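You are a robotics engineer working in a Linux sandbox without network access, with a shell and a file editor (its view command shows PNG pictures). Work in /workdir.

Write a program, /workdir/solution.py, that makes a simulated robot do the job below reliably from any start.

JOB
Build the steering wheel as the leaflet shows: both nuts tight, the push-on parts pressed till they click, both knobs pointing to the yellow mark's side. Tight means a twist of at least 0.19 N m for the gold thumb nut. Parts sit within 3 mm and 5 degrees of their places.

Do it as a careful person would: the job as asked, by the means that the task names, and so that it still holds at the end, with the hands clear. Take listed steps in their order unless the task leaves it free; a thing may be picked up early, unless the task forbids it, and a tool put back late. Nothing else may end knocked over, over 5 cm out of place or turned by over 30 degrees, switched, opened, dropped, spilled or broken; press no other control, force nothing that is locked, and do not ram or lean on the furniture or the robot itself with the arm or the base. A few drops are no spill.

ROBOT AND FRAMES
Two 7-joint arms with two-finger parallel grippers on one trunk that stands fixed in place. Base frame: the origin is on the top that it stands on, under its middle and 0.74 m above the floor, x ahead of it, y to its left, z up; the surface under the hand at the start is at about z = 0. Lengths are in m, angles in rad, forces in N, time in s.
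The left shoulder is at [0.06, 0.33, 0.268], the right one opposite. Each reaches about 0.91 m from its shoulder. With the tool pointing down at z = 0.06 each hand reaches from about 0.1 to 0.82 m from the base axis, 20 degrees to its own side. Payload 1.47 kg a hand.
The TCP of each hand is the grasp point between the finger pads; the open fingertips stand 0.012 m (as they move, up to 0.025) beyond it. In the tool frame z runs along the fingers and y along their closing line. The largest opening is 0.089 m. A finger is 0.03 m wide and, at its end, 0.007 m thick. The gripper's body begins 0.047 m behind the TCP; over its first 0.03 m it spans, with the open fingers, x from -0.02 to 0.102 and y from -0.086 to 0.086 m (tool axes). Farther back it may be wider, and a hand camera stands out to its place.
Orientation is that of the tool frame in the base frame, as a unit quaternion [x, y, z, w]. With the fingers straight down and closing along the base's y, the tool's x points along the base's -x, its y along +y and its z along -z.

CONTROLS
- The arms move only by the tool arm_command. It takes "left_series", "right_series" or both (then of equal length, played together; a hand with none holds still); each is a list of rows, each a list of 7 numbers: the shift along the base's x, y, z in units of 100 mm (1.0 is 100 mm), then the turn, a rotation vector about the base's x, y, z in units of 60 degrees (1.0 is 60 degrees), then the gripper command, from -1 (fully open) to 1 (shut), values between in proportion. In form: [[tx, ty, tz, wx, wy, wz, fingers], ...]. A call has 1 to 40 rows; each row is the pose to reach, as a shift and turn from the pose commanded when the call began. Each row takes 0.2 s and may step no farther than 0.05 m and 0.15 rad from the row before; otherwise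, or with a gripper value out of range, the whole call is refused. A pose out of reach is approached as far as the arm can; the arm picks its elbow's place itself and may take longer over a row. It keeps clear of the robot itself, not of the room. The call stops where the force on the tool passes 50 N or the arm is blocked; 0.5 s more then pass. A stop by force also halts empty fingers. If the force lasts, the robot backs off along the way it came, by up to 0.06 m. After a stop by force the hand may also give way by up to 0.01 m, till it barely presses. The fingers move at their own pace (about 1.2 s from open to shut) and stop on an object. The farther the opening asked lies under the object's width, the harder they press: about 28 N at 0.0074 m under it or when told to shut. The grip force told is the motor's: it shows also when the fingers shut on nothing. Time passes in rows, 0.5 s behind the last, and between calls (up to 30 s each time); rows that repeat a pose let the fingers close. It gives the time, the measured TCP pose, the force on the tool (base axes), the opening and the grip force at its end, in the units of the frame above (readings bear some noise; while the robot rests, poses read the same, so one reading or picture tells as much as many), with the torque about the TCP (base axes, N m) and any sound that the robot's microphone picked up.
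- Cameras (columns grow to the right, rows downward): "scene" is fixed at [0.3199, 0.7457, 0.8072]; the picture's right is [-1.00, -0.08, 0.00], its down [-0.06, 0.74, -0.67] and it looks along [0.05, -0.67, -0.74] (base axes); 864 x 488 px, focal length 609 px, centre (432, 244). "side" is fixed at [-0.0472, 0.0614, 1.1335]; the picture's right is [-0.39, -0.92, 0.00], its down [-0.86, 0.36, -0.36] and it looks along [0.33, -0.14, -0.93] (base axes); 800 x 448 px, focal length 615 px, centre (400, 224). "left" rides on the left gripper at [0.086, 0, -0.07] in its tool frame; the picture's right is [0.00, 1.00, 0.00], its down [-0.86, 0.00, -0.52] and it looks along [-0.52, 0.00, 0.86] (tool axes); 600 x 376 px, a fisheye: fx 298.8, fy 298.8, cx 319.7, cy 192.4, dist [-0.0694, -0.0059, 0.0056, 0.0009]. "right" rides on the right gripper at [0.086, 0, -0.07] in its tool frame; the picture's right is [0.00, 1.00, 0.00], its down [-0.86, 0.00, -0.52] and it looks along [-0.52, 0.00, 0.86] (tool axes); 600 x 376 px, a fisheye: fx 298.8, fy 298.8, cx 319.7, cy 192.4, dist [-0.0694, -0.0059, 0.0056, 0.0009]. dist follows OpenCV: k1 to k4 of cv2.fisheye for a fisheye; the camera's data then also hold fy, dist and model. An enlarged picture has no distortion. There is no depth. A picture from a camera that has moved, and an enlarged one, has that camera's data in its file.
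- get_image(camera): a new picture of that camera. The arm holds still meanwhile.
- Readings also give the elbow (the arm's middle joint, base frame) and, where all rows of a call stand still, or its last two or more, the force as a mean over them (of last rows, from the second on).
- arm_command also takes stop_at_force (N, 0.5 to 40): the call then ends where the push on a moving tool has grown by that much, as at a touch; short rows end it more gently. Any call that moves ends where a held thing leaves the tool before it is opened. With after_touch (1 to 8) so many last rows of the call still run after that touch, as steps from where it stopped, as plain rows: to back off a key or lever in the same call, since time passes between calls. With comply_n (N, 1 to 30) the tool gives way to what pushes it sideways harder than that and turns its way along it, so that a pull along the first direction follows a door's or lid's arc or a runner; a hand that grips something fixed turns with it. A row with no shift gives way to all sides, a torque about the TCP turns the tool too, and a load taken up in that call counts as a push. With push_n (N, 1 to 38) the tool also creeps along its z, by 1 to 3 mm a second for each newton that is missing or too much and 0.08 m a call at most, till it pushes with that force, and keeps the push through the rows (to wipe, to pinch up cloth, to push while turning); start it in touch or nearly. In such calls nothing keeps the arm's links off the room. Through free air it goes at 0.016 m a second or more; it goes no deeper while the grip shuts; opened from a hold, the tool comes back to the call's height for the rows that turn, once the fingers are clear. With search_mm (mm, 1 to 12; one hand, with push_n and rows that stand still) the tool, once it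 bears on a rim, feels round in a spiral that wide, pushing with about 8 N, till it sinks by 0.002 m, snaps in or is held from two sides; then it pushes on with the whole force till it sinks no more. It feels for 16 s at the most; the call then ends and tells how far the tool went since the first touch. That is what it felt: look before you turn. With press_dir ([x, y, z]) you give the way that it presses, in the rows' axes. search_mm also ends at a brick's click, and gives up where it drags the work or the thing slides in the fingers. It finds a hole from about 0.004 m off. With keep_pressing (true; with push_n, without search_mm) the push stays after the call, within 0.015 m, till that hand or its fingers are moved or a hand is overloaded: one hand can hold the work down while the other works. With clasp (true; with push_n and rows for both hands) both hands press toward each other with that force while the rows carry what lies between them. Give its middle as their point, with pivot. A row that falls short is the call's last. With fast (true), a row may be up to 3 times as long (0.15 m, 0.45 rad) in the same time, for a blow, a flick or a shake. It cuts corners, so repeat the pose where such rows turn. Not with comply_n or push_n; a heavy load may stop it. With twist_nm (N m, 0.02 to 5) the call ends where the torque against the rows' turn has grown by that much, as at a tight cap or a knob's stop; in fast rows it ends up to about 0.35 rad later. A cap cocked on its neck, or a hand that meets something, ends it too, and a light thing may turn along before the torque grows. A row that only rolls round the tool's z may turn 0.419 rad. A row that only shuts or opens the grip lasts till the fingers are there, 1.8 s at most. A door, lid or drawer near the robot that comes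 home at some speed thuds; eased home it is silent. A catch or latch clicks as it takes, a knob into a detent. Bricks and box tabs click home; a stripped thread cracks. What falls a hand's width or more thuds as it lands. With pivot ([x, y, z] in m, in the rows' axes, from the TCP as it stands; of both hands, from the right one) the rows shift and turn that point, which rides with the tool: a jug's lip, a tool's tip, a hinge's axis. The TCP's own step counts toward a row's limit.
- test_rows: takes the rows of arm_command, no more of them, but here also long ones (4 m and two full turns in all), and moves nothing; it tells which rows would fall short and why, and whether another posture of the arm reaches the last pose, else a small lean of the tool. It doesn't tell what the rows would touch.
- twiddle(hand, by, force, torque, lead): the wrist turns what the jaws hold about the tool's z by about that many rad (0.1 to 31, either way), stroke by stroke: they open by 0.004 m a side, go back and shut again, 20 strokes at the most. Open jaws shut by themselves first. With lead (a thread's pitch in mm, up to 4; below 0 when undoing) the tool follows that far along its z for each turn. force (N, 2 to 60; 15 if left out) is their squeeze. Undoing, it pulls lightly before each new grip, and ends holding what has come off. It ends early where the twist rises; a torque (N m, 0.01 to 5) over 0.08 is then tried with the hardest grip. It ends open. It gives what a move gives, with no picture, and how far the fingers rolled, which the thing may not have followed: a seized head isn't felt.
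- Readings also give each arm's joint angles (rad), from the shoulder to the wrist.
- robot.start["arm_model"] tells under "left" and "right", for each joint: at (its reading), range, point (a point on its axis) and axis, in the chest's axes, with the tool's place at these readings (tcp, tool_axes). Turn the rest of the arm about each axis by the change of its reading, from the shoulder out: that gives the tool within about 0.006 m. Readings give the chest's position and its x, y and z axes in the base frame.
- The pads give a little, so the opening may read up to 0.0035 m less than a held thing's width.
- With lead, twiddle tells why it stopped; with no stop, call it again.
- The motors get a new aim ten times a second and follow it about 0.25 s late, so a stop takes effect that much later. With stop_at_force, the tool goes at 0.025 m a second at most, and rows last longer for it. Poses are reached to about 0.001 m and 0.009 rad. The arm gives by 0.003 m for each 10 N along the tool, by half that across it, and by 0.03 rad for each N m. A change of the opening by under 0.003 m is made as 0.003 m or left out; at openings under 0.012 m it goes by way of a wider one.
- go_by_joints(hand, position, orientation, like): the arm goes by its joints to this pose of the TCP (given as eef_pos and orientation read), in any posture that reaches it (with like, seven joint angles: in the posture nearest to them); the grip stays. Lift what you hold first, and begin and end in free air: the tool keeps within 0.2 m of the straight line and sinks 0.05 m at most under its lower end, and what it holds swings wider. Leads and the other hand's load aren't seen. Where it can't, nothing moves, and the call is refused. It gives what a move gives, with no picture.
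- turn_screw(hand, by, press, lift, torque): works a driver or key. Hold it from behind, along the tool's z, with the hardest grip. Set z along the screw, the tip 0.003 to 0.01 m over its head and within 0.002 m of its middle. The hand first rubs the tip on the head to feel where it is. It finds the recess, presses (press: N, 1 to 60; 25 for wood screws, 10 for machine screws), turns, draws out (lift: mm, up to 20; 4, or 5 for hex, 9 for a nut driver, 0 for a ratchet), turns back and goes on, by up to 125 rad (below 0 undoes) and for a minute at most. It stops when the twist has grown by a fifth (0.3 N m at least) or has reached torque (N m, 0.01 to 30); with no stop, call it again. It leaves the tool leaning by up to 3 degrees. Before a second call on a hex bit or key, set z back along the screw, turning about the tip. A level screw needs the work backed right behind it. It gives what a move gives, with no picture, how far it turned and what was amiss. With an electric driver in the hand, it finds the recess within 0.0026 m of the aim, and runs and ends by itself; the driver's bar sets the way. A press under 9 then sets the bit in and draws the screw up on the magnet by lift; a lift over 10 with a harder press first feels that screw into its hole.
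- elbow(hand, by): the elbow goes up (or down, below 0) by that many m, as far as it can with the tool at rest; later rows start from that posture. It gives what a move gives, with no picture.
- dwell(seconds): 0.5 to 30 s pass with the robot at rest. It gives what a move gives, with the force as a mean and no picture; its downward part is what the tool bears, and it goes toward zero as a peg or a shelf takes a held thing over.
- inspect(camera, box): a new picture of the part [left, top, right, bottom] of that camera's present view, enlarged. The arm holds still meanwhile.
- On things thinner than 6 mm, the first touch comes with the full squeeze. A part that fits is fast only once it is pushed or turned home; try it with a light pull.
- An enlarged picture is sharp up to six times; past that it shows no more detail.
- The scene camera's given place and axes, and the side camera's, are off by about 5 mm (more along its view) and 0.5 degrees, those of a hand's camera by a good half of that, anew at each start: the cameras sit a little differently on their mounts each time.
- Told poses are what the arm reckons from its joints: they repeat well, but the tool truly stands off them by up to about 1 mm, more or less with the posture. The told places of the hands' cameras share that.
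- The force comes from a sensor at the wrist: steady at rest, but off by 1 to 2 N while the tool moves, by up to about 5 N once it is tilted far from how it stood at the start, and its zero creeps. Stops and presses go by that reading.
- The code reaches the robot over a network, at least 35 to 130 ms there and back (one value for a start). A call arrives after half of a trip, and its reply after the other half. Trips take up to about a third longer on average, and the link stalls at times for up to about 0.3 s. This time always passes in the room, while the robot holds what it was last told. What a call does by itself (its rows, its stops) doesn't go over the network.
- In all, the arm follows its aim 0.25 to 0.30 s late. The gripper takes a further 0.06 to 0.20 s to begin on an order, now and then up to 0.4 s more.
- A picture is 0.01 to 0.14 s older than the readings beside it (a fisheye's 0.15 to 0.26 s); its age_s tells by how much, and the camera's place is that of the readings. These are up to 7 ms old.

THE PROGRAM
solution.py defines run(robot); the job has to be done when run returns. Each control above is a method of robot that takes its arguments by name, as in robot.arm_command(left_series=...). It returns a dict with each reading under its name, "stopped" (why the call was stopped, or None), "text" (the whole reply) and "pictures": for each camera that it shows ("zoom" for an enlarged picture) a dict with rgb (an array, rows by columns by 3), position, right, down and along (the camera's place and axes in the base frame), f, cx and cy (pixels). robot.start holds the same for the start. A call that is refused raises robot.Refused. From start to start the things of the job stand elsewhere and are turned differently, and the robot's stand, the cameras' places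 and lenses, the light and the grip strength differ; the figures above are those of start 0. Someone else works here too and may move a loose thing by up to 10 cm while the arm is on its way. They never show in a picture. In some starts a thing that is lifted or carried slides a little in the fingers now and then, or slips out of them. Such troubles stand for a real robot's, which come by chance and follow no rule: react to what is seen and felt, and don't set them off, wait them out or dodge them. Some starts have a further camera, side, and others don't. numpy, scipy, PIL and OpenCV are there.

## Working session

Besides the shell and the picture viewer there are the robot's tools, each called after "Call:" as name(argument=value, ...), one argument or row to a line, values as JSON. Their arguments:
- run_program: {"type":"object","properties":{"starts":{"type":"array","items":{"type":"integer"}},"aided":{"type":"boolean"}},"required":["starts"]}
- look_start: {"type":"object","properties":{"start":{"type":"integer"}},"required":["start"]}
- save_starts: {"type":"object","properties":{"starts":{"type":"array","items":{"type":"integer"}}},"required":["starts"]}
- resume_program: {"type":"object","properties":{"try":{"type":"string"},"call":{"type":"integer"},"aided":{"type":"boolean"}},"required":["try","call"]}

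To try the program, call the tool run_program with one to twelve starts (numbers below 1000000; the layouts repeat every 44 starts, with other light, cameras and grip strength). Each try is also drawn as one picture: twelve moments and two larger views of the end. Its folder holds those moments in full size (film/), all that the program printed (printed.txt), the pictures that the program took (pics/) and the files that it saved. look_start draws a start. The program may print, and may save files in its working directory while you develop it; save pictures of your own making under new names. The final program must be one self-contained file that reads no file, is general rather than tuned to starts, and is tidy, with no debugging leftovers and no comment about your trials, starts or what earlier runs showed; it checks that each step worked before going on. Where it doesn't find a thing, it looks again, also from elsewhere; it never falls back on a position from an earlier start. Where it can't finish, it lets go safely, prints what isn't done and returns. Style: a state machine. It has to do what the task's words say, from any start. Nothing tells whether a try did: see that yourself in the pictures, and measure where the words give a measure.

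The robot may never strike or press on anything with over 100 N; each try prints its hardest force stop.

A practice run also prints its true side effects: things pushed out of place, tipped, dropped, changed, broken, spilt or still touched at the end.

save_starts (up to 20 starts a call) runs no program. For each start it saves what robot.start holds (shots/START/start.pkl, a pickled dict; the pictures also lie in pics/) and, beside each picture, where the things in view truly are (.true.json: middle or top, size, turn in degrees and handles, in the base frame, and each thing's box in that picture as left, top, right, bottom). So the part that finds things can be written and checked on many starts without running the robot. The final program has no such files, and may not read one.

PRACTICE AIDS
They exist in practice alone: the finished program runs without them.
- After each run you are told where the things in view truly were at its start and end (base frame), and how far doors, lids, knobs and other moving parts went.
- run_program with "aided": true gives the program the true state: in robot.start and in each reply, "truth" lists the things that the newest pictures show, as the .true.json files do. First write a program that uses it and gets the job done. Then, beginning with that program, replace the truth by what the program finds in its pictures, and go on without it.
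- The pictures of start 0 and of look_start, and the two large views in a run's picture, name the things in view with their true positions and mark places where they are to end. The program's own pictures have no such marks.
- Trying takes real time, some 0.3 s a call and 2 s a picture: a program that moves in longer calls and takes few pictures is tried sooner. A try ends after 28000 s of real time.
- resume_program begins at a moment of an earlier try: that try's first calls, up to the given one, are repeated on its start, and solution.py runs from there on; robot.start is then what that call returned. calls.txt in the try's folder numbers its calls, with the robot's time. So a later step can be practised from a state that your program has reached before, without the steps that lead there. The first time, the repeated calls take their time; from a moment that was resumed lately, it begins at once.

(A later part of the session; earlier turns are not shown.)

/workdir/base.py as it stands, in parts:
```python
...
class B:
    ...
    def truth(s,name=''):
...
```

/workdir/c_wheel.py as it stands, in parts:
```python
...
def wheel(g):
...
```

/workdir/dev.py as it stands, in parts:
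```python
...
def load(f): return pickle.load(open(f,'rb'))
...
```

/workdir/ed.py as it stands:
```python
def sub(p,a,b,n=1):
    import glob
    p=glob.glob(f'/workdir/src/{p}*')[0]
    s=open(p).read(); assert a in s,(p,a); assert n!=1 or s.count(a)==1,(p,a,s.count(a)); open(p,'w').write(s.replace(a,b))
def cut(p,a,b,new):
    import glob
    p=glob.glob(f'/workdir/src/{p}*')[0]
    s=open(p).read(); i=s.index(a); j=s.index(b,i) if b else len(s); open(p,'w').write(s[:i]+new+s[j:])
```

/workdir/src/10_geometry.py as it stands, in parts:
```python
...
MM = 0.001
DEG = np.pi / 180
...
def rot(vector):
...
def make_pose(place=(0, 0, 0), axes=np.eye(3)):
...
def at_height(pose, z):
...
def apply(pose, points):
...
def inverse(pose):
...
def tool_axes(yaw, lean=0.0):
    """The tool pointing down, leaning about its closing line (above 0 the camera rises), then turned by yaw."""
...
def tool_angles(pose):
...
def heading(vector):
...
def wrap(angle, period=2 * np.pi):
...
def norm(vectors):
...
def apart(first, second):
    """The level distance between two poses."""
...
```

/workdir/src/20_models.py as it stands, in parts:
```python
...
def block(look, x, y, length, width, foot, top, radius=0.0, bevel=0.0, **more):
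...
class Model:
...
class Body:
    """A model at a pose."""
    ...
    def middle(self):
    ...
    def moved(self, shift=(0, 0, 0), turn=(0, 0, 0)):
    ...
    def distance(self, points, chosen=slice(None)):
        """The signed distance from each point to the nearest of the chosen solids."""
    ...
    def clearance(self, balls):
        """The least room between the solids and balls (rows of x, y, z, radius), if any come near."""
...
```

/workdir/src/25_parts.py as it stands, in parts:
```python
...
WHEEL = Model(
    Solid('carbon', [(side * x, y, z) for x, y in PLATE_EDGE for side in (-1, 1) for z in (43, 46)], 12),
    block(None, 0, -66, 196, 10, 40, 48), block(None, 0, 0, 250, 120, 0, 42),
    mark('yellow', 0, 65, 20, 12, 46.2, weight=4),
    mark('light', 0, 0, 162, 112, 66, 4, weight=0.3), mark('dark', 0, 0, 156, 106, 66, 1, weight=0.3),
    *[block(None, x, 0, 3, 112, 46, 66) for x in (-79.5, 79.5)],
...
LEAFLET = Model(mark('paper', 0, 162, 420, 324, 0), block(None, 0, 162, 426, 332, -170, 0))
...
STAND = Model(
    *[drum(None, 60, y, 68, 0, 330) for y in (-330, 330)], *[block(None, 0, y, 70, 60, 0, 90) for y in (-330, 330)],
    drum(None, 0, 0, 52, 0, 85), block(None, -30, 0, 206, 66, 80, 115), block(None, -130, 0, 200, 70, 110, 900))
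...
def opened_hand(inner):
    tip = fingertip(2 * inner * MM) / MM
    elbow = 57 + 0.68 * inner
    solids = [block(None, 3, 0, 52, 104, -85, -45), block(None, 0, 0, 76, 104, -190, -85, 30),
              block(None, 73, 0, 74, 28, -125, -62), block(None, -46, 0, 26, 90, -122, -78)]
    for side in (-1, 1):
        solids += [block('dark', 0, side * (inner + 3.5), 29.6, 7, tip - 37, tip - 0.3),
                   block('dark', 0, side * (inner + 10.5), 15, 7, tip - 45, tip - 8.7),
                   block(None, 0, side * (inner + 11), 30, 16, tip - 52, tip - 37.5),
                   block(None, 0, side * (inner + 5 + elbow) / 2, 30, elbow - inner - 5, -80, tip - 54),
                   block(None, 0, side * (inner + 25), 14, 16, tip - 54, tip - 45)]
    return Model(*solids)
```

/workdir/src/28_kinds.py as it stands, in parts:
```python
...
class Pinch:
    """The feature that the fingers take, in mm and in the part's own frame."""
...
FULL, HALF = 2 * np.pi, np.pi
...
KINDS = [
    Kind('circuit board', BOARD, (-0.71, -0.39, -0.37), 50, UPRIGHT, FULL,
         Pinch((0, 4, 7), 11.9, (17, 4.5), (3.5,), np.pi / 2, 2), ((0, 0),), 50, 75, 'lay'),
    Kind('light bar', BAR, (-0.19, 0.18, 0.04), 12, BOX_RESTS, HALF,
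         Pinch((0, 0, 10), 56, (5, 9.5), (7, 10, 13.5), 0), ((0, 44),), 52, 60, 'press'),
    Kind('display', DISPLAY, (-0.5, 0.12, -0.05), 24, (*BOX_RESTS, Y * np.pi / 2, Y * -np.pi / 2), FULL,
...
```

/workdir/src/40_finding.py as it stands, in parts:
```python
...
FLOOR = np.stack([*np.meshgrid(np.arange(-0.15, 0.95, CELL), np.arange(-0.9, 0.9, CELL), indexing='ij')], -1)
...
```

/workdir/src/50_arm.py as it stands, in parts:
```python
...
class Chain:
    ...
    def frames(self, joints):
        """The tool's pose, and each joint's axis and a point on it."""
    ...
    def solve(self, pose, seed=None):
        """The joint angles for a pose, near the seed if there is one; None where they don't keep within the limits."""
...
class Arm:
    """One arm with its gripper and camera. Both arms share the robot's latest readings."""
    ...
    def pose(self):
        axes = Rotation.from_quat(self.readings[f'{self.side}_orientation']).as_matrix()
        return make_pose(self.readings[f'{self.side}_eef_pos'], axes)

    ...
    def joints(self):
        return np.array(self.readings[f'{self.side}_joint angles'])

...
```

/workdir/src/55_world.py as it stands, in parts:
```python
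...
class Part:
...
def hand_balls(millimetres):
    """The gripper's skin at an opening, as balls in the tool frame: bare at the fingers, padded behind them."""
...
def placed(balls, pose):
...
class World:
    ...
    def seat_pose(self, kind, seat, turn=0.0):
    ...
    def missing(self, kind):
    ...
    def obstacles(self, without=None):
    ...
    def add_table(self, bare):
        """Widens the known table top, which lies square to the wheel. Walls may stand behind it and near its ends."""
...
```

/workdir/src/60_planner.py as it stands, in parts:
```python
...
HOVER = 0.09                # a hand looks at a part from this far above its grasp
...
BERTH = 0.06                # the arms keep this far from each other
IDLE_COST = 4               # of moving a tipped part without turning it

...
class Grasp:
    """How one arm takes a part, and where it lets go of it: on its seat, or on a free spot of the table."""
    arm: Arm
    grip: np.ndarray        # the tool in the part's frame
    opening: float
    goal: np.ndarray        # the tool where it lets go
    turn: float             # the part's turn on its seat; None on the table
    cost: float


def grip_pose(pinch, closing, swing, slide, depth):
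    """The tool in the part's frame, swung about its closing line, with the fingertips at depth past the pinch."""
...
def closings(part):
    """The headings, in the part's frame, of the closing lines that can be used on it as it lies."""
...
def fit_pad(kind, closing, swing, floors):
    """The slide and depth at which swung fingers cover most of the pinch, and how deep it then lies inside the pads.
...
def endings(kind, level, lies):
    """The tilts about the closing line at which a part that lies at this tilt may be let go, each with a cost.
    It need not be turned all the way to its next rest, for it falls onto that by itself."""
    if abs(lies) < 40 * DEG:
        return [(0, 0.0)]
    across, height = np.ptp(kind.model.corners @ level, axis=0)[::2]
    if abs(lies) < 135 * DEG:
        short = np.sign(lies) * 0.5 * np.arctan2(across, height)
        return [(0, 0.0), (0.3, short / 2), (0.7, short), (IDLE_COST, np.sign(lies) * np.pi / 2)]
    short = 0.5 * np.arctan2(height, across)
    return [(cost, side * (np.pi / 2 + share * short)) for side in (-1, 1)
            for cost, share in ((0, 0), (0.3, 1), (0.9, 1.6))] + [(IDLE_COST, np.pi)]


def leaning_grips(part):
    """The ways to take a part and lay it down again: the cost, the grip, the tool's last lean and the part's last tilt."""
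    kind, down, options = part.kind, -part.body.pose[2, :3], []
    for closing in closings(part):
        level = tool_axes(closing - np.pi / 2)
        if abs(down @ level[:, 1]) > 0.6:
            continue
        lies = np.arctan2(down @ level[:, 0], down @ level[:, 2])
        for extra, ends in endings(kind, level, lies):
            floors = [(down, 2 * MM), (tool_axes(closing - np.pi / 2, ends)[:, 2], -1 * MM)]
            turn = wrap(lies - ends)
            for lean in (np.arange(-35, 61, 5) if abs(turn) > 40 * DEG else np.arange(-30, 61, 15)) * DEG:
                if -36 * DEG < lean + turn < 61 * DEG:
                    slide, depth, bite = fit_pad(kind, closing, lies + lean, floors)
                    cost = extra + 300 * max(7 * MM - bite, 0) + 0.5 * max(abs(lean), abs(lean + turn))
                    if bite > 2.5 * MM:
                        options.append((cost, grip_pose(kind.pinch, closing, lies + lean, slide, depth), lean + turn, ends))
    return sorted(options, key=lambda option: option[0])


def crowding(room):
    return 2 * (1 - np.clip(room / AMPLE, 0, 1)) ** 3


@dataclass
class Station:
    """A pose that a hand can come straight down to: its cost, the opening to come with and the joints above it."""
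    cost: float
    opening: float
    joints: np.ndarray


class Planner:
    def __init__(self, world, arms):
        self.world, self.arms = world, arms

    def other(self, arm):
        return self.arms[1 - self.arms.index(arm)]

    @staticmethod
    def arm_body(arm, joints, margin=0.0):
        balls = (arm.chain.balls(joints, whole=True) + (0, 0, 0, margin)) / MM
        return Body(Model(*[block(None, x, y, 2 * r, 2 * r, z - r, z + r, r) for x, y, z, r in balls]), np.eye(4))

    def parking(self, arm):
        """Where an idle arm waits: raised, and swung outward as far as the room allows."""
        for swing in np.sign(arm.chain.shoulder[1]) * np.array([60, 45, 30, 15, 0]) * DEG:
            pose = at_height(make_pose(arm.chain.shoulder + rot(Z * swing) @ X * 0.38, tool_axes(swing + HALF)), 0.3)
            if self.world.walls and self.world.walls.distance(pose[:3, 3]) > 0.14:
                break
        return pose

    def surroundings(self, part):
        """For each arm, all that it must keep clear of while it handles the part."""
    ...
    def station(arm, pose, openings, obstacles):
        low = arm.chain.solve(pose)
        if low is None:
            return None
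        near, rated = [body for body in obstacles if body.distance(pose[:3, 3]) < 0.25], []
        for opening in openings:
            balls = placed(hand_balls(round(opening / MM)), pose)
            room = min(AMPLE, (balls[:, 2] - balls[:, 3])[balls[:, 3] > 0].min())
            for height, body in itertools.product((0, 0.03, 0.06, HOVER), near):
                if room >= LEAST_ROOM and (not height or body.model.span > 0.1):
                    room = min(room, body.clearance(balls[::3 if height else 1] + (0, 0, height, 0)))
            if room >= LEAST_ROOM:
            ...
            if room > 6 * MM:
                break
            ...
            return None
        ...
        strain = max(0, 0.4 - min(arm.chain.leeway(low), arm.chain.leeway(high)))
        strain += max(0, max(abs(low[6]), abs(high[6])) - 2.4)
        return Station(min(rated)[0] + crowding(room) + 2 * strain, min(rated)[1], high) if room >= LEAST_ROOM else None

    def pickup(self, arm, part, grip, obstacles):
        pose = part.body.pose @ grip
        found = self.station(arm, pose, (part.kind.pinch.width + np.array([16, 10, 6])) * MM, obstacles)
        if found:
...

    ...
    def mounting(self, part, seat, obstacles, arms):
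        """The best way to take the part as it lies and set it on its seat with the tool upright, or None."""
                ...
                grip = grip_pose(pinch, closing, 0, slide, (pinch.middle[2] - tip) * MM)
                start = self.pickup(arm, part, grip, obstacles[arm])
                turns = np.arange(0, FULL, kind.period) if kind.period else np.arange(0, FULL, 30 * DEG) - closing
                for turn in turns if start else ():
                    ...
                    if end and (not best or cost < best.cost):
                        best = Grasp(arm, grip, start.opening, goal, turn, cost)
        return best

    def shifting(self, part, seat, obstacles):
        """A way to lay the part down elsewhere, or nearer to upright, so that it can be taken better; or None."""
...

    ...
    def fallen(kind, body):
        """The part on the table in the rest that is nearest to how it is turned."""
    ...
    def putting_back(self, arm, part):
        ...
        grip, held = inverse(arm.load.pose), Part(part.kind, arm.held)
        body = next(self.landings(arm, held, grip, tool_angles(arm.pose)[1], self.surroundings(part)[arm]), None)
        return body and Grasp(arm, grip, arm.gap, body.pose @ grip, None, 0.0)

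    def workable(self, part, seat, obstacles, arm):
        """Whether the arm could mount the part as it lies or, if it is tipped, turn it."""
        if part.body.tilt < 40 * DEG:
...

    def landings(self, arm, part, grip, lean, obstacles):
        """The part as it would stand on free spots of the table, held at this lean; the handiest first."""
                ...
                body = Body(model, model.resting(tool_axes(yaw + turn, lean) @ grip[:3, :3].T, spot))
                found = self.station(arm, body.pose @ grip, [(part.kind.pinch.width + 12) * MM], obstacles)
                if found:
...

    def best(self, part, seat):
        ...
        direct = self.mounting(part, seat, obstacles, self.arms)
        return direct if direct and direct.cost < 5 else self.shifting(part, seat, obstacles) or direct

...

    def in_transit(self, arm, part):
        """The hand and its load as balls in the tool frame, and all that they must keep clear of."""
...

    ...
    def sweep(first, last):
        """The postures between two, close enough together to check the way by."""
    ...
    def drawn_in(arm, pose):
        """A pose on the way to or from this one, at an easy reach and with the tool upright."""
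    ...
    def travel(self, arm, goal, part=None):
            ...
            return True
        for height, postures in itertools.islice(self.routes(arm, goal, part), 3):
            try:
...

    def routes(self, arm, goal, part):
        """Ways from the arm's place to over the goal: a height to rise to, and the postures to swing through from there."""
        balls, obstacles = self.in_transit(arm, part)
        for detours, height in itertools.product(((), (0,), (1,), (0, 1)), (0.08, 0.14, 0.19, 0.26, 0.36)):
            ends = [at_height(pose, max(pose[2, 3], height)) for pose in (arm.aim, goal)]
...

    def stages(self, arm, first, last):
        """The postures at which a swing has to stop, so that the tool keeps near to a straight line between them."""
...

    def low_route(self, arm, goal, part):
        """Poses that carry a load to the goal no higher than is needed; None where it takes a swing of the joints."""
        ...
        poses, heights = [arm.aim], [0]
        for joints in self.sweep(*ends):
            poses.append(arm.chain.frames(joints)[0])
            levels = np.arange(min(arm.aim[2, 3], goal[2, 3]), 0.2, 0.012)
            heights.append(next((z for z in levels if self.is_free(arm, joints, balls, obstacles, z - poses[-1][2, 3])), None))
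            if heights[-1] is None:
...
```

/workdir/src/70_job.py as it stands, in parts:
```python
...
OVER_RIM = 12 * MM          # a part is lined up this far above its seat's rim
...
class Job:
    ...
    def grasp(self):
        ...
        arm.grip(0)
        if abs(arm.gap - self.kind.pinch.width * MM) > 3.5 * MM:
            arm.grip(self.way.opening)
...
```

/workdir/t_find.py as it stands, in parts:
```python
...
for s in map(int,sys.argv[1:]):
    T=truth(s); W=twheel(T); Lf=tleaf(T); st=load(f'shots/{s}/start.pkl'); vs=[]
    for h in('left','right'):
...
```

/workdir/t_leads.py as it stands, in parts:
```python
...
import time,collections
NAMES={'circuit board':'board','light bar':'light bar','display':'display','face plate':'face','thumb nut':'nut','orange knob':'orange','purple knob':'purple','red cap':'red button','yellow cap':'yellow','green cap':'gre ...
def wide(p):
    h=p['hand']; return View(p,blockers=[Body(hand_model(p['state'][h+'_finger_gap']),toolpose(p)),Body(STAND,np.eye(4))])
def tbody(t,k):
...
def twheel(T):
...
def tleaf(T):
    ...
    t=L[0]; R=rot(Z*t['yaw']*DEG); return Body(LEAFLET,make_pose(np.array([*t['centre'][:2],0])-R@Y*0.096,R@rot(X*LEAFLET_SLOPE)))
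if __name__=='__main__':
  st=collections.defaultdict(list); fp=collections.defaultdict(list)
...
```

```bash
cd /workdir && cat > e2.py <<'EOF'
from ed import *
sub('25',"""                   block(None, 0, side * (inner + 5 + elbow) / 2, 30, elbow - inner - 5, -80, tip - 54),
""","""                   block(None, 0, side * (inner + 21), 30, 32, -80, tip - 54),
                   block(None, 0, side * (inner + 37 + elbow) / 2, 22, elbow - inner - 37, -80, tip - 61),
""")
sub('60',"    opening: float\n    goal: np.ndarray ","    width: float            # of the part between the fingers\n    opening: float\n    goal: np.ndarray ")
sub('60',"(0.7, short), (IDLE_COST, np.sign(lies) * np.pi / 2)]","(0.7, short)]")
sub('60',"(0.9, 1.6))] + [(IDLE_COST, np.pi)]","(0.9, 1.6))]")
cut('60',"def leaning_grips","def crowding",'''def leaning_grips(part):
    """The ways to take a part and lay it down upright, or nearer to that: the cost, the grip, the width between
    the fingers and the tool's last lean."""
    kind, down = part.kind, -part.body.pose[2, :3]
    for closing in closings(part):
        level = tool_axes(closing - np.pi / 2)
        lies = np.arctan2(down @ level[:, 0], down @ level[:, 2])
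        for extra, ends in endings(kind, level, lies) if abs(down @ level[:, 1]) < 0.6 else ():
            floors = [(down, 2 * MM), (tool_axes(closing - np.pi / 2, ends)[:, 2], -1 * MM)]
            turn = wrap(lies - ends)
            for lean in (np.arange(-35, 61, 5) if abs(turn) > 40 * DEG else np.arange(-45, 61, 15)) * DEG:
                if max(-36 * DEG, lean - abs(turn)) <= lean + turn < 61 * DEG or abs(turn) < 15 * DEG:
                    slide, depth, bite = fit_pad(kind, closing, lies + lean, floors)
                    cost = extra + 300 * max(7 * MM - bite, 0) + 0.5 * max(abs(lean), abs(lean + turn))
                    if bite > 2.5 * MM:
                        yield cost, grip_pose(kind.pinch, closing, lies + lean, slide, depth), kind.pinch.width * MM, lean + turn


def moving_grips(part):
    """The same for a part that is only moved. It is taken as a box that stands upright: across any side that fits
    between the fingers, and anywhere along it."""
    body, extra = part.body, IDLE_COST * (part.body.tilt > 40 * DEG)
    along = max(body.pose[:3, :3].T[::-1], key=lambda axis: round(norm(axis[:2]), 1))
    for yaw in heading(along) + np.array([0, HALF / 2]):
        frame = make_pose(body.footing, rot(Z * yaw))
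        width, length, height = np.ptp(apply(inverse(frame) @ body.pose, body.model.corners), axis=0) / MM
        box = Model(block(None, 0, 0, width, length, 0, height))
        for offset in [0, *[side * run for run in np.arange(15, length / 2 - 10, 15) for side in (-1, 1)]] * int(width < 62):
            pinch = Pinch((0, offset, height / 2), width, (min(length / 2 - 3, 12), height / 2 - 1), (), 0)
            for cost, grip, _, lean in leaning_grips(Part(replace(part.kind, model=box, pinch=pinch), Body(box, frame))):
                yield extra + cost + 0.3 + 0.03 * abs(offset), inverse(body.pose) @ frame @ grip, width * MM, lean


''')
sub('60',"""    def pickup(self, arm, part, grip, obstacles):
        pose = part.body.pose @ grip
        found = self.station(arm, pose, (part.kind.pinch.width + np.array([16, 10, 6])) * MM, obstacles)""",
"""    def pickup(self, arm, part, grip, width, obstacles):
        pose = part.body.pose @ grip
        found = self.station(arm, pose, width + np.array([16, 10, 6]) * MM, obstacles)""")
sub('60',"start = self.pickup(arm, part, grip, obstacles[arm])\n                turns","start = self.pickup(arm, part, grip, pinch.width * MM, obstacles[arm])\n                turns")
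sub('60',"best = Grasp(arm, grip, start.opening, goal, turn, cost)","best = Grasp(arm, grip, pinch.width * MM, start.opening, goal, turn, cost)")
cut('60',"    def shifting(self","    @staticmethod\n    def fallen",'''    def shifting(self, part, seat, obstacles, arms, grips):
        """A way to lay the part down elsewhere, by one of these grips, so that it can be taken better; or None."""
        starts = []
        for (cost, grip, width, lean), arm in itertools.product(sorted(grips, key=lambda option: option[0]), arms):
            if len(starts) > 5 and cost > min(start[0] for start in starts):
                break
            start = self.pickup(arm, part, grip, width, obstacles[arm])
            if start:
                cost += start.cost + norm(part.body.middle[:2] - arm.chain.shoulder[:2])
                starts.append((cost, arm, grip, width, start.opening, lean))
        for cost, arm, grip, width, opening, lean in sorted(starts, key=lambda start: start[0])[:8]:
            for body in self.landings(arm, part, grip, width, lean, obstacles[arm]):
                if self.workable(Part(part.kind, self.fallen(part.kind, body)), seat, obstacles, arm):
                    return Grasp(arm, grip, width, opening, body.pose @ grip, None, cost)
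        return None

    def workable(self, part, seat, obstacles, arm):
        """Whether the arm could with ease mount the part as it lies or, if it is tipped, turn it."""
        if part.body.tilt < 40 * DEG:
            way = self.mounting(part, seat, obstacles, [arm])
        else:
            way = self.shifting(part, seat, obstacles, [arm], leaning_grips(part))
        return way and way.cost < (EASY if way.turn is not None else IDLE_COST)

''')
cut('60',"    def workable(self, part, seat, obstacles, arm):\n        \"\"\"Whether the arm could mount","    def landings","")
sub('60',"self.landings(arm, held, grip, tool_angles(arm.pose)[1], self.surroundings(part)[arm]), None)\n        return body and Grasp(arm, grip, arm.gap, body.pose @ grip, None, 0.0)",
 "self.landings(arm, held, grip, arm.gap, tool_angles(arm.pose)[1], self.surroundings(part)[arm]), None)\n        return body and Grasp(arm, grip, arm.gap, arm.gap, body.pose @ grip, None, 0.0)")
sub('60',"def landings(self, arm, part, grip, lean, obstacles):","def landings(self, arm, part, grip, width, lean, obstacles):")
sub('60',"[(part.kind.pinch.width + 12) * MM]","[width + 12 * MM]")
sub('60',"return direct if direct and direct.cost < 5 else self.shifting(part, seat, obstacles) or direct",
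"""if direct and direct.cost < EASY:
            return direct
        return self.shifting(part, seat, obstacles, self.arms, [*leaning_grips(part), *moving_grips(part)]) or direct""")
sub('60',"IDLE_COST = 4 ","EASY = 5                    # a part is moved elsewhere first if mounting it from where it lies costs more\nIDLE_COST = 4 ")
sub('70',"if abs(arm.gap - self.kind.pinch.width * MM) > 3.5 * MM:","if abs(arm.gap - self.way.width) > 3.5 * MM:")
EOF
python3 e2.py && cat > t_plan.py <<'EOF'
from t_leads import *
class Fake:
    def __init__(s,st): s.start=st
def setup(s):
    st=load(f'shots/{s}/start.pkl'); T=truth(s); w=World(); w.wheel=twheel(T); w.leaflet=tleaf(T)
    loc=apply(inverse(w.wheel.pose),np.dstack([FLOOR,FLOOR[...,0]*0])); w.add_table((abs(loc[...,0])<.65)&(abs(loc[...,1])<.415))
    for k in KINDS:
        for p,t in zip(w.missing(k),[t for t in T if NAMES[k.name] in t['name']]): p.body=tbody(t,k)
    rd=dict(st); r=Fake(st); arms=[Arm(r,rd,h) for h in('left','right')]
    return w,arms,Planner(w,arms)
def desc(g,p):
    P=p.body.pose@g.grip; y,l=tool_angles(P); y2,l2=tool_angles(g.goal)
    return f"{g.arm.side[0]} c{g.cost:.1f} w{g.width*1e3:.0f} op{(g.opening-g.width)*500:.0f} d{norm(P[:2,3]-g.arm.chain.shoulder[:2]):.2f} lean {l/DEG:.0f}>{l2/DEG:.0f}"
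def put(arm,pose,gap=None,joints=None):
    q=arm.chain.solve(pose) if joints is None else joints; r=arm.readings; h=arm.side
    r[h+'_eef_pos']=pose[:3,3]; r[h+'_orientation']=Rotation.from_matrix(pose[:3,:3]).as_quat(); r[h+'_joint angles']=q; arm.aim=pose
    if gap: r[h+'_finger_gap']=gap
def ways(pl,g,p,k):
    "checks the routes to the grasp and on to the goal"
    arm,idle=g.arm,pl.other(g.arm); out=''; P=p.body.pose@g.grip
    for a,goal in ((idle,pl.parking(idle)),(arm,moved(P,Z*HOVER))):
        if not np.allclose(a.aim,goal) and next(pl.routes(a,goal,None),None) is None: out+=f' NOROUTE-{a.side}'
        put(a,goal)
    low=arm.chain.solve(P); put(arm,moved(P,Z*.02),g.width,arm.chain.solve(moved(P,Z*.02),low)); b=p.body; p.body=None; arm.load=Body(k.model,inverse(g.grip))
    goal=moved(g.goal,Z*(.02 if g.turn is None else (k.rim-k.foot)*MM+OVER_RIM))
    if arm.joints is None or pl.low_route(arm,goal,p) is None:
        out+=' nolow'
        if next(pl.routes(arm,goal,p),None) is None: out+=' NOCARRY'
    arm.load=None; p.body=b; put(arm,moved(g.goal,Z*.045),.05); return out
def play(s,w,arms,pl,verbose):
    t0=time.time(); out=[]
    for k in KINDS:
        for seat in k.seats:
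            p=min([p for p in w.parts if p.kind is k and not p.seat],key=lambda p:apart(p.body.pose,w.seat_pose(k,seat)))
            for it in range(5):
                t1=time.time(); g=pl.best(p,seat); dt=time.time()-t1
                if not g: out.append(f'\n   NONE {k.name} {p.body.middle} {dt:.1f}s'); break
                x=ways(pl,g,p,k)
                if g.turn is not None:
                    if g.cost>4 or dt>6 or x or verbose: out.append(f'\n   mount {k.name} {p.body.middle} {desc(g,p)} {dt:.1f}s{x}')
                    break
                if x or verbose or dt>6 or g.cost>6 or it>1 or (k.name!='light bar' and verbose is not None): out.append(f'\n   shift{it} {k.name} {p.body.middle} {desc(g,p)} {dt:.1f}s{x}')
                p.body=pl.fallen(k,Body(k.model,g.goal@inverse(g.grip)))
            p.seat=seat; p.body=None
    print(s,'%.0fs'%(time.time()-t0),*out,flush=True)
if __name__=='__main__':
  for s in map(int,sys.argv[1:]): play(s,*setup(s),len(sys.argv)==2)
EOF
(python3 t_plan.py $(seq 0 16) > o1.txt 2>&1 & python3 t_plan.py $(seq 17 33) > o2.txt 2>&1; wait); cat o1.txt o2.txt
```

```text
0 12s 
   shift0 display [0.18 0.23 0.01] l c0.8 w58 op8 d0.16 lean -30>-30 0.4s 
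   shift0 thumb nut [ 0.24 -0.33  0.01] r c0.6 w23 op8 d0.18 lean -30>-30 1.4s 
   mount orange knob [ 0.21 -0.48  0.01] r c4.4 w20 op8 d0.22 lean -0>-0 0.2s 
   shift0 red cap [ 0.16 -0.38  0.01] r c1.3 w19 op8 d0.12 lean -30>-30 2.2s
1 7s 
   shift0 orange knob [ 0.17 -0.26  0.01] r c0.9 w20 op8 d0.13 lean -30>-30 3.7s
2 8s 
   shift0 circuit board [0.22 0.24 0.01] l c1.5 w12 op8 d0.19 lean -30>-30 0.4s 
   shift0 red cap [ 0.14 -0.2   0.01] r c1.1 w19 op8 d0.15 lean -30>-30 2.3s
3 12s 
   shift0 thumb nut [ 0.19 -0.26  0.01] r c0.8 w23 op8 d0.15 lean -30>-30 1.5s 
   shift0 green cap [ 0.07 -0.42  0.01] r c1.7 w19 op8 d0.10 lean -30>-30 2.4s
4 9s 
   shift0 circuit board [0.23 0.29 0.01] r c1.3 w12 op8 d0.65 lean -15>-15 0.4s nolow NOCARRY 
   shift0 light bar [0.27 0.15 0.01] r c1.8 w56 op8 d0.53 lean -25>58 0.4s nolow 
   shift0 thumb nut [ 0.14 -0.25  0.01] r c1.0 w23 op8 d0.11 lean -30>-30 1.6s
5 4s
6 5s 
   mount face plate [ 0.64 -0.3   0.01] r c2.6 w26 op8 d0.55 lean -0>-0 0.0s nolow 
   shift0 hand grip [0.23 0.34 0.01] l c1.0 w28 op8 d0.17 lean -30>-30 0.4s
7 14s 
   mount circuit board [0.26 0.13 0.01] r c1.2 w12 op8 d0.49 lean -0>-0 0.1s NOROUTE-left 
   shift0 light bar [0.32 0.24 0.01] l c2.3 w56 op8 d0.27 lean -15>61 0.6s NOROUTE-left 
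   mount light bar [0.28 0.12 0.01] r c2.9 w56 op8 d0.50 lean 0>-0 0.1s NOROUTE-left 
   shift0 orange knob [ 0.84 -0.19  0.01] r c1.1 w20 op8 d0.79 lean 30>30 0.5s 
   shift0 purple knob [ 0.12 -0.05  0.01] r c0.6 w20 op8 d0.29 lean -30>-30 3.7s 
   mount purple knob [ 0.15 -0.03  0.01] l c1.6 w20 op8 d0.37 lean 0>-0 0.4s NOROUTE-left 
   mount red cap [ 0.49 -0.56  0.01] r c1.5 w19 op8 d0.49 lean -0>-0 0.2s NOROUTE-left 
   mount yellow cap [ 0.21 -0.12  0.01] l c1.6 w19 op8 d0.48 lean -0>-0 0.3s NOROUTE-left 
   mount green cap [ 0.38 -0.33  0.01] r c1.4 w19 op8 d0.32 lean -0>-0 0.3s NOROUTE-left 
   shift0 hand grip [0.07 0.18 0.01] l c2.3 w29 op8 d0.15 lean -30>-30 1.2s NOROUTE-left nolow NOCARRY 
   mount hand grip [0.2  0.07 0.01] r c1.3 w28 op8 d0.43 lean 0>-0 0.0s NOROUTE-left
8 3s 
   shift0 light bar [0.73 0.3  0.01] l c1.5 w56 op8 d0.66 lean 60>-30 0.2s nolow
9 8s 
   shift0 display [0.17 0.3  0.01] l c1.2 w42 op8 d0.12 lean -30>-30 0.6s 
   shift0 hand grip [ 0.26 -0.31  0.01] r c0.5 w28 op8 d0.21 lean -30>-30 0.2s
10 12s 
   shift0 display [0.13 0.22 0.01] l c1.1 w42 op8 d0.13 lean -30>-30 0.6s 
   shift0 red cap [ 0.67 -0.27  0.01] r c1.1 w19 op8 d0.61 lean 45>45 1.2s 
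   shift0 green cap [ 0.2  -0.26  0.01] r c1.0 w19 op8 d0.16 lean -30>-30 4.2s
11 6s 
   shift0 thumb nut [0.22 0.24 0.01] l c0.7 w23 op8 d0.18 lean -30>-30 1.5s 
   shift0 hand grip [0.5  0.09 0.01] l c2.0 w29 op8 d0.52 lean -15>-15 0.6s
12 8s 
   shift0 display [0.2  0.2  0.01] l c0.8 w58 op8 d0.19 lean -30>-30 0.8s 
   shift0 purple knob [0.22 0.32 0.01] l c0.7 w20 op8 d0.16 lean -30>-30 3.1s
13 5s 
   mount circuit board [0.37 0.37 0.01] l c1.3 w12 op8 d0.30 lean -0>-0 0.0s NOROUTE-right 
   mount display [0.1  0.12 0.01] r c2.7 w58 op3 d0.45 lean -0>-0 0.1s NOROUTE-right nolow
14 13s 
   shift0 green cap [ 0.07 -0.2   0.01] r c1.3 w19 op8 d0.13 lean -30>-30 4.8s 
   shift0 blue cap [ 0.23 -0.41  0.01] r c0.8 w19 op8 d0.19 lean -30>-30 2.6s
15 11s 
   shift0 orange knob [ 0.31 -0.04  0.01] r c0.4 w20 op8 d0.39 lean -0>-0 2.5s 
   mount green cap [ 0.26 -0.32  0.01] l c2.8 w19 op8 d0.68 lean -0>-0 1.3s NOROUTE-left nolow NOCARRY 
   shift0 hand grip [0.51 0.14 0.01] l c1.3 w28 op5 d0.50 lean -30>-30 0.5s
16 10s 
   shift0 thumb nut [0.19 0.2  0.01] l c0.6 w23 op8 d0.18 lean -30>-30 2.4s 
   shift0 orange knob [ 0.22 -0.28  0.01] r c0.7 w20 op8 d0.17 lean -30>-30 2.0s 
   shift0 blue cap [ 0.7  -0.33  0.01] r c1.1 w19 op8 d0.64 lean 45>45 1.0s 
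   shift0 hand grip [ 0.49 -0.2   0.01] r c0.9 w28 op8 d0.44 lean -30>-30 0.4s
17 14s 
   shift0 thumb nut [0.2  0.33 0.01] l c0.8 w23 op8 d0.14 lean -30>-30 1.2s 
   shift0 yellow cap [ 0.12 -0.03  0.01] r c0.9 w19 op8 d0.31 lean -30>-30 2.7s 
   shift0 blue cap [ 0.26 -0.39  0.01] r c0.8 w19 op8 d0.21 lean -30>-30 3.3s
18 6s 
   shift0 yellow cap [ 0.17 -0.29  0.01] r c1.2 w19 op8 d0.12 lean -30>-30 2.2s
19 9s 
   shift0 thumb nut [ 0.18 -0.2   0.01] r c0.6 w23 op8 d0.18 lean -30>-30 2.2s 
   shift0 purple knob [0.69 0.16 0.01] l c0.9 w20 op8 d0.65 lean -30>-30 1.1s 
   mount blue cap [ 0.64 -0.38  0.01] r c1.7 w19 op8 d0.58 lean -0>-0 0.1s nolow
20 3s 
   mount hand grip [0.69 0.42 0.01] l c3.2 w28 op8 d0.64 lean -0>-0 0.1s nolow
21 8s 
   shift0 hand grip [0.18 0.31 0.01] l c0.8 w28 op8 d0.14 lean -30>-30 0.8s
22 6s 
   shift0 orange knob [ 0.27 -0.37  0.01] r c0.5 w20 op8 d0.21 lean -30>-30 1.7s 
   shift0 hand grip [ 0.51 -0.02  0.01] r c2.8 w29 op3 d0.57 lean -15>-15 0.7s
23 13s 
   shift0 purple knob [0.23 0.26 0.01] l c0.6 w20 op8 d0.18 lean -30>-30 1.5s 
   shift0 red cap [ 0.12 -0.25  0.01] r c1.5 w19 op8 d0.10 lean -30>-30 2.6s 
   shift0 blue cap [ 0.2  -0.27  0.01] r c1.0 w19 op8 d0.16 lean -30>-30 2.1s
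24 3s
25 7s 
   shift1 light bar [0.35 0.35 0.01] r c2.0 w56 op8 d0.73 lean -25>58 0.4s nolow 
   mount light bar [0.13 0.15 0.01] r c4.8 w56 op8 d0.48 lean 0>-0 0.1s 
   shift0 display [0.17 0.29 0.01] l c1.3 w42 op8 d0.12 lean -30>-30 0.6s 
   shift0 orange knob [ 0.21 -0.23  0.01] r c0.6 w20 op8 d0.19 lean -30>-30 1.7s 
   shift0 hand grip [0.66 0.43 0.01] l c2.6 w28 op3 d0.56 lean 60>60 0.3s
26 12s 
   shift0 purple knob [ 0.48 -0.05  0.01] r c0.5 w20 op8 d0.51 lean -0>-0 2.2s 
   shift0 yellow cap [ 0.15 -0.17  0.01] r c0.9 w19 op8 d0.18 lean -30>-30 3.9s
27 9s 
   shift0 display [ 0.1  -0.06  0.01] l c0.5 w58 op8 d0.41 lean -15>-15 0.6s 
   shift0 green cap [ 0.17 -0.3   0.01] r c1.4 w19 op8 d0.12 lean -30>-30 2.8s
28 9s 
   shift0 circuit board [0.1  0.16 0.01] l c1.7 w12 op8 d0.18 lean -30>-30 0.2s 
   shift0 thumb nut [ 0.15 -0.36  0.01] r c2.1 w23 op8 d0.09 lean -30>-30 3.6s 
   shift0 red cap [ 0.23 -0.44  0.01] r c0.8 w19 op8 d0.21 lean -30>-30 0.8s
29 8s 
   shift0 display [0.2  0.22 0.01] l c0.6 w58 op8 d0.18 lean -30>-30 0.3s 
   mount purple knob [0.59 0.18 0.01] l c1.6 w20 op8 d0.55 lean -0>-0 0.1s nolow 
   shift0 red cap [ 0.15 -0.29  0.01] r c2.8 w19 op8 d0.10 lean -30>-30 3.1s
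30 8s 
   shift0 thumb nut [0.13 0.19 0.01] l c0.7 w23 op8 d0.16 lean -30>-30 1.5s 
   shift0 orange knob [ 0.6  -0.31  0.01] r c0.8 w20 op8 d0.54 lean -30>-30 2.6s 
   mount purple knob [0.64 0.24 0.01] l c1.9 w20 op8 d0.58 lean -0>-0 0.2s nolow 
   shift0 blue cap [ 0.22 -0.36  0.01] r c1.0 w19 op8 d0.17 lean -30>-30 1.4s
31 11s 
   shift1 light bar [0.15 0.07 0.01] r c1.6 w56 op8 d0.43 lean -30>53 0.2s nolow 
   shift0 yellow cap [ 0.24 -0.29  0.01] r c0.9 w19 op8 d0.19 lean -30>-30 4.1s
32 20s 
   shift0 thumb nut [ 0.16 -0.2   0.01] r c0.7 w23 op8 d0.16 lean -30>-30 1.5s 
   mount thumb nut [ 0.13 -0.05  0.01] l c1.5 w23 op8 d0.39 lean 0>-0 0.2s nolow 
   shift0 orange knob [ 0.43 -0.24  0.01] r c0.4 w20 op8 d0.39 lean -0>-0 2.5s 
   shift0 purple knob [0.59 0.15 0.01] l c0.8 w20 op8 d0.56 lean -30>-30 3.5s 
   shift0 red cap [ 0.15 -0.26  0.01] r c1.4 w19 op8 d0.12 lean -30>-30 3.1s 
   shift0 hand grip [ 0.44 -0.01  0.01] r c1.8 w28 op5 d0.52 lean 60>60 1.7s
33 8s 
   shift0 purple knob [0.21 0.47 0.01] l c0.5 w20 op8 d0.21 lean -30>-30 0.7s
```

```bash
cd /workdir && cat > e3.py <<'EOF'
from ed import *
sub('60',"np.arange(-45, 61, 15)","np.arange(-30, 61, 15)")
sub('60',"if max(-36 * DEG, lean - abs(turn)) <= lean + turn < 61 * DEG or abs(turn) < 15 * DEG:","if -36 * DEG < lean + turn < 61 * DEG:")
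EOF
python3 e3.py; cat > t_route.py <<'EOF'
import t_plan
from t_plan import *
def why(pl,arm,goal,part):
    balls,obs=pl.in_transit(arm,part); nm=lambda b:{id(STAND):'stand',id(WHEEL):'wheel',id(LEAFLET):'leaf'}.get(id(b.model),'walls' if b is pl.world.walls else 'arm' if b is obs[-1] else 'part')
    print('  route',arm.side,arm.aim[:3,3],arm.joints,'->',goal[:3,3],arm.chain.solve(goal))
    for detours,height in itertools.product(((),(0,1)),(.08,.19,.36)):
        ends=[at_height(p,max(p[2,3],height)) for p in (arm.aim,goal)]
        J=[arm.joints if height<=arm.aim[2,3] else arm.chain.solve(ends[0],arm.joints)]+[arm.chain.solve(p) for p in [*[pl.drawn_in(arm,ends[e]) for e in detours],ends[1]]]
        if any(j is None for j in J): print('    ',detours,height,'ik',[j is not None for j in J]); continue
        o=[]
        for li,leg in enumerate(zip(J,J[1:])):
            Q=pl.sweep(*leg); bad={}
            for i,q in enumerate(Q):
                t=arm.chain.frames(q)[0]
                for b in obs:
                    h=b.clearance(placed(balls,t)); l=b.clearance(arm.chain.balls(q)) if b.model.span>.1 else 1
                    if h<=.008: bad.setdefault('h-'+nm(b),[]).append((i,round(h*1e3)))
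                    if l<=0: bad.setdefault('l-'+nm(b),[]).append((i,round(l*1e3)))
            o+=[f'leg{li}/{len(Q)} {k} {v[0][0]}-{v[-1][0]} min{min(x[1] for x in v)}' for k,v in bad.items()]
        print('    ',detours,height,o)
r0=Planner.routes; seen=[0]
def routes(s,arm,goal,part):
    x=next(r0(s,arm,goal,part),None)
    if x is None and seen[0]<2: seen[0]+=1; why(s,arm,goal,part)
    if x: yield x
Planner.routes=routes
for s in map(int,sys.argv[1:]): seen[0]=0; print('START',s); t_plan.print=lambda *a,**k:None; play(s,*setup(s),None)
EOF
python3 t_route.py 4 7 13 15
```

```text
START 4
  route right [0.24 0.29 0.05] [1.21 0.89 0.   1.22 0.27 1.14 1.06] -> [0.16 0.08 0.05] [1.24 0.22 0.   2.34 0.38 0.72 0.92]
     () 0.08 ['leg0/23 h-arm 2-11 min0']
     () 0.19 ['leg0/24 h-arm 0-16 min-36']
     () 0.36 ik [False, True]
     (0, 1) 0.08 ['leg0/31 h-arm 2-10 min1', 'leg0/31 h-stand 29-30 min-2', 'leg1/1 h-stand 0-0 min-7', 'leg2/14 h-stand 0-10 min-15']
     (0, 1) 0.19 ['leg0/33 h-arm 0-14 min-35', 'leg0/33 l-arm 0-0 min-1']
     (0, 1) 0.36 ik [False, True, True, True]
START 7
  route left [0.42 0.2  0.29] [ 1.25 -0.46 -0.75  2.19 -0.32  1.32 -2.5 ] -> [0.44 0.33 0.3 ] [ 0.   -0.34  0.    2.17 -0.    1.3   0.  ]
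     () 0.08 ['leg0/26 h-walls 15-25 min-30']
     () 0.19 ['leg0/26 h-walls 15-25 min-30']
     () 0.36 ['leg0/27 h-walls 16-26 min-29']
     (0, 1) 0.08 ['leg2/6 h-walls 0-5 min-34']
     (0, 1) 0.19 ['leg2/6 h-walls 0-5 min-34']
     (0, 1) 0.36 ['leg2/6 h-walls 0-5 min-34']
  route left [0.44 0.33 0.3 ] [ 0.   -0.34  0.    2.17 -0.    1.3   0.  ] -> [0.32 0.25 0.12] [ 0.23 -0.71  0.    3.05  0.3   0.63  2.18]
     () 0.08 ['leg0/22 h-walls 0-10 min-41']
     () 0.19 ['leg0/23 h-walls 0-10 min-41']
     () 0.36 ['leg0/24 h-walls 0-10 min-41']
     (0, 1) 0.08 ['leg0/6 h-walls 0-5 min-34', 'leg1/24 h-walls 2-6 min5']
     (0, 1) 0.19 ['leg0/6 h-walls 0-5 min-34', 'leg1/24 h-walls 2-5 min6']
     (0, 1) 0.36 ['leg0/6 h-walls 0-5 min-34']
START 13
  route right [0.38 0.08 0.38] [ 0.82  0.17  0.09  1.4  -0.01  1.57 -2.23] -> [ 0.39 -0.52  0.3 ] [-0.52 -0.34  0.    2.17  0.    1.3  -0.  ]
     () 0.08 ['leg0/27 h-arm 0-1 min-26']
     () 0.19 ['leg0/27 h-arm 0-1 min-26']
     () 0.36 ['leg0/27 h-arm 0-1 min-26']
     (0, 1) 0.08 ['leg0/16 h-arm 0-15 min-70', 'leg0/16 l-arm 0-15 min-19', 'leg1/29 h-arm 0-0 min-12']
     (0, 1) 0.19 ['leg0/16 h-arm 0-15 min-70', 'leg0/16 l-arm 0-15 min-19', 'leg1/29 h-arm 0-0 min-12']
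     (0, 1) 0.36 ['leg0/16 h-arm 0-15 min-70', 'leg0/16 l-arm 0-15 min-19', 'leg1/29 h-arm 0-0 min-12']
  route right [ 0.39 -0.52  0.3 ] [-0.52 -0.34  0.    2.17  0.    1.3  -0.  ] -> [0.1  0.12 0.12] [ 1.48  0.11  0.    2.26 -0.    0.78 -1.78]
     () 0.08 ['leg0/41 h-arm 40-40 min3']
     () 0.19 ['leg0/41 h-arm 40-40 min-3']
     () 0.36 ['leg0/41 h-arm 39-40 min-15']
     (0, 1) 0.08 ['leg2/13 h-stand 0-5 min2', 'leg2/13 h-arm 12-12 min4']
     (0, 1) 0.19 ['leg2/11 h-stand 0-4 min3', 'leg2/11 h-arm 10-10 min-2']
     (0, 1) 0.36 ['leg2/11 h-stand 0-4 min3', 'leg2/11 h-arm 8-10 min-19']
START 15
  route left [0.25 0.66 0.3 ] [-1.05 -0.34  0.    2.17  0.    1.31 -0.  ] -> [ 0.26 -0.32  0.12] [ 1.27  0.86  0.    1.08  0.    1.2  -0.86]
     () 0.08 ['leg0/47 h-arm 39-46 min-62', 'leg0/47 l-arm 42-46 min-23']
     () 0.19 ['leg0/47 h-arm 39-46 min-62', 'leg0/47 l-arm 42-46 min-57']
     () 0.36 ik [True, False]
     (0, 1) 0.08 ['leg2/33 h-arm 13-32 min-27', 'leg2/33 l-arm 21-31 min-16']
     (0, 1) 0.19 ['leg2/35 h-arm 14-34 min-27', 'leg2/35 l-arm 22-34 min-66']
     (0, 1) 0.36 ik [True, True, True, False]
  route left [ 0.26 -0.32  0.05] [ 1.27  0.94  0.    1.14  0.    1.05 -0.86] -> [0.42 0.07 0.12] [ 0.63  0.06  0.    2.32 -0.    0.76 -1.99]
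     () 0.08 ['leg0/24 h-arm 0-6 min-12', 'leg0/24 l-arm 1-3 min-3']
     () 0.19 ['leg0/27 h-arm 0-8 min-25', 'leg0/27 l-arm 0-6 min-57']
     () 0.36 ik [False, True]
     (0, 1) 0.08 ['leg0/32 h-arm 0-18 min-27']
     (0, 1) 0.19 ['leg0/35 h-arm 0-20 min-27', 'leg0/35 l-arm 0-12 min-66']
     (0, 1) 0.36 ik [False, True, True, True]
```

```bash
cd /workdir && cat > e4.py <<'EOF'
from ed import *
cut('60',"        for swing in np.sign(arm.chain.shoulder[1])","        return pose\n\n    def surroundings",'''        for swing, radius in itertools.product(np.sign(arm.chain.shoulder[1]) * np.arange(60, -16, -15) * DEG, (0.38, 0.25)):
            pose = at_height(make_pose(arm.chain.shoulder + rot(Z * swing) @ X * radius, tool_axes(swing + HALF)), 0.3)
            if self.world.walls and self.world.walls.distance(pose[:3, 3]) > 0.15:
                break
''')
sub('60',"""    @staticmethod
    def station(arm, pose, openings, obstacles):""","""    def station(self, arm, pose, openings, obstacles):""")
sub('60',"        strain += max(0, max(abs(low[6]), abs(high[6])) - 2.4)\n","        strain += max(0, max(abs(low[6]), abs(high[6])) - 2.4)\n        strain += 2 * (norm(pose[:2, 3] - self.other(arm).chain.shoulder[:2]) < 0.28)\n")
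cut('60',"    def in_transit","    @staticmethod\n    def drawn_in",'''    def in_transit(self, arm, part, berth):
        """The hand and its load as balls in the tool frame, and all that they must keep clear of."""
        balls, idle = hand_balls(round(arm.gap / MM))[::3], self.other(arm)
        if arm.load:
            skin = apply(arm.load.pose, arm.load.model.skin)
            balls = np.vstack([balls, np.pad(skin[::1 + len(skin) // 300], ((0, 0), (0, 1)))])
        return balls, self.world.obstacles(part) + [self.arm_body(idle, idle.joints, berth)]

    @staticmethod
    def is_free(arm, joints, margin, balls, obstacles, lift=0.0):
        tool = arm.chain.frames(joints)[0]
        hand, limb = placed(balls, tool) + (0, 0, lift, 0), arm.chain.balls(joints) + (0, 0, lift, 0)
        return hand[:, 2].min() > 0.01 + margin and all(
            body.clearance(hand) > margin and (body.model.span < 0.1 or body.clearance(limb) > 0)
            for body in obstacles if body.model.span > 0.1 or norm(body.middle - tool[:3, 3]) < 0.3)

    @staticmethod
    def sweep(first, last):
        """The postures between two by which to check the way, each with the room to keep; that is less near the ends."""
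        count = int(abs((last - first) * (2, 2, 1, 2, 1, 1, 1)).max() / 0.1) + 2
        return [(first + (last - first) * step / count, min(3 * step - 2, 3 * (count - step) - 2, 10) * MM)
                for step in range(1, count)]

''')
cut('60',"        balls, obstacles = self.in_transit(arm, part)\n        for detours","    def stages",'''        for berth, detours in itertools.product((BERTH, 0), ((), (0,), (1,), (0, 1))):
            balls, obstacles = self.in_transit(arm, part, berth)
            for height in (0.08, 0.14, 0.19, 0.26, 0.36):
                ends = [at_height(pose, max(pose[2, 3], height)) for pose in (arm.aim, goal)]
                joints = [arm.joints if height <= arm.aim[2, 3] else arm.chain.solve(ends[0], arm.joints)]
                joints += [arm.chain.solve(pose) for pose in [*[self.drawn_in(arm, ends[end]) for end in detours], ends[1]]]
                legs = list(zip(joints, joints[1:]))
                if all(posture is not None for posture in joints) and all(
                        self.is_free(arm, *step, balls, obstacles) for leg in legs for step in self.sweep(*leg)):
                    yield height, [posture for leg in legs for posture in self.stages(arm, *leg)]

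''')
sub('60',"balls, obstacles = self.in_transit(arm, part)\n        ends","balls, obstacles = self.in_transit(arm, part, BERTH / 2)\n        ends")
sub('60',"for joints in self.sweep(*ends):","for joints, margin in self.sweep(*ends):")
sub('60',"self.is_free(arm, joints, balls, obstacles, z - poses[-1][2, 3])","self.is_free(arm, joints, margin, balls, obstacles, z - poses[-1][2, 3])")
sub('60',"itertools.islice(self.routes(arm, goal, part), 3)","itertools.islice(self.routes(arm, goal, part), 6)")
EOF
python3 e4.py; sed -i 's/(k.name!=.light bar. and verbose is not None)/False/' t_plan.py; (python3 t_plan.py $(seq 0 16) > o1.txt 2>&1 & python3 t_plan.py $(seq 17 33) > o2.txt 2>&1; wait); cat o1.txt o2.txt | grep -v '^[0-9]* [0-9]*s$'
```

```text
0 12s 
   mount orange knob [ 0.21 -0.48  0.01] r c4.4 w20 op8 d0.22 lean -0>-0 0.2s
6 5s 
   mount face plate [ 0.64 -0.3   0.01] r c2.6 w26 op8 d0.55 lean -0>-0 0.1s nolow
7 9s 
   NONE circuit board [0.26 0.13 0.01] 0.2s 
   shift0 hand grip [0.07 0.18 0.01] l c2.3 w29 op8 d0.15 lean -30>-30 1.1s nolow NOCARRY
8 9s 
   shift0 light bar [0.73 0.3  0.01] l c1.5 w56 op8 d0.66 lean 60>-30 0.8s nolow
12 8s 
   mount hand grip [ 0.27 -0.3   0.01] r c4.0 w28 op8 d0.22 lean -0>-0 0.1s
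19 12s 
   mount blue cap [ 0.64 -0.38  0.01] r c1.7 w19 op8 d0.58 lean -0>-0 0.1s nolow
20 5s 
   mount hand grip [0.69 0.42 0.01] l c3.2 w28 op8 d0.64 lean -0>-0 0.1s nolow
21 6s 
   shift0 light bar [0.21 0.19 0.01] l c6.3 w20 op8 d0.21 lean 15>15 1.3s
25 16s 
   shift1 light bar [0.35 0.35 0.01] r c2.0 w56 op8 d0.73 lean -25>58 0.6s nolow
29 42s 
   mount thumb nut [0.24 0.12 0.01] r c5.3 w23 op8 d0.49 lean -0>-0 30.7s 
   mount purple knob [0.59 0.18 0.01] l c1.6 w20 op8 d0.55 lean -0>-0 0.1s nolow
```

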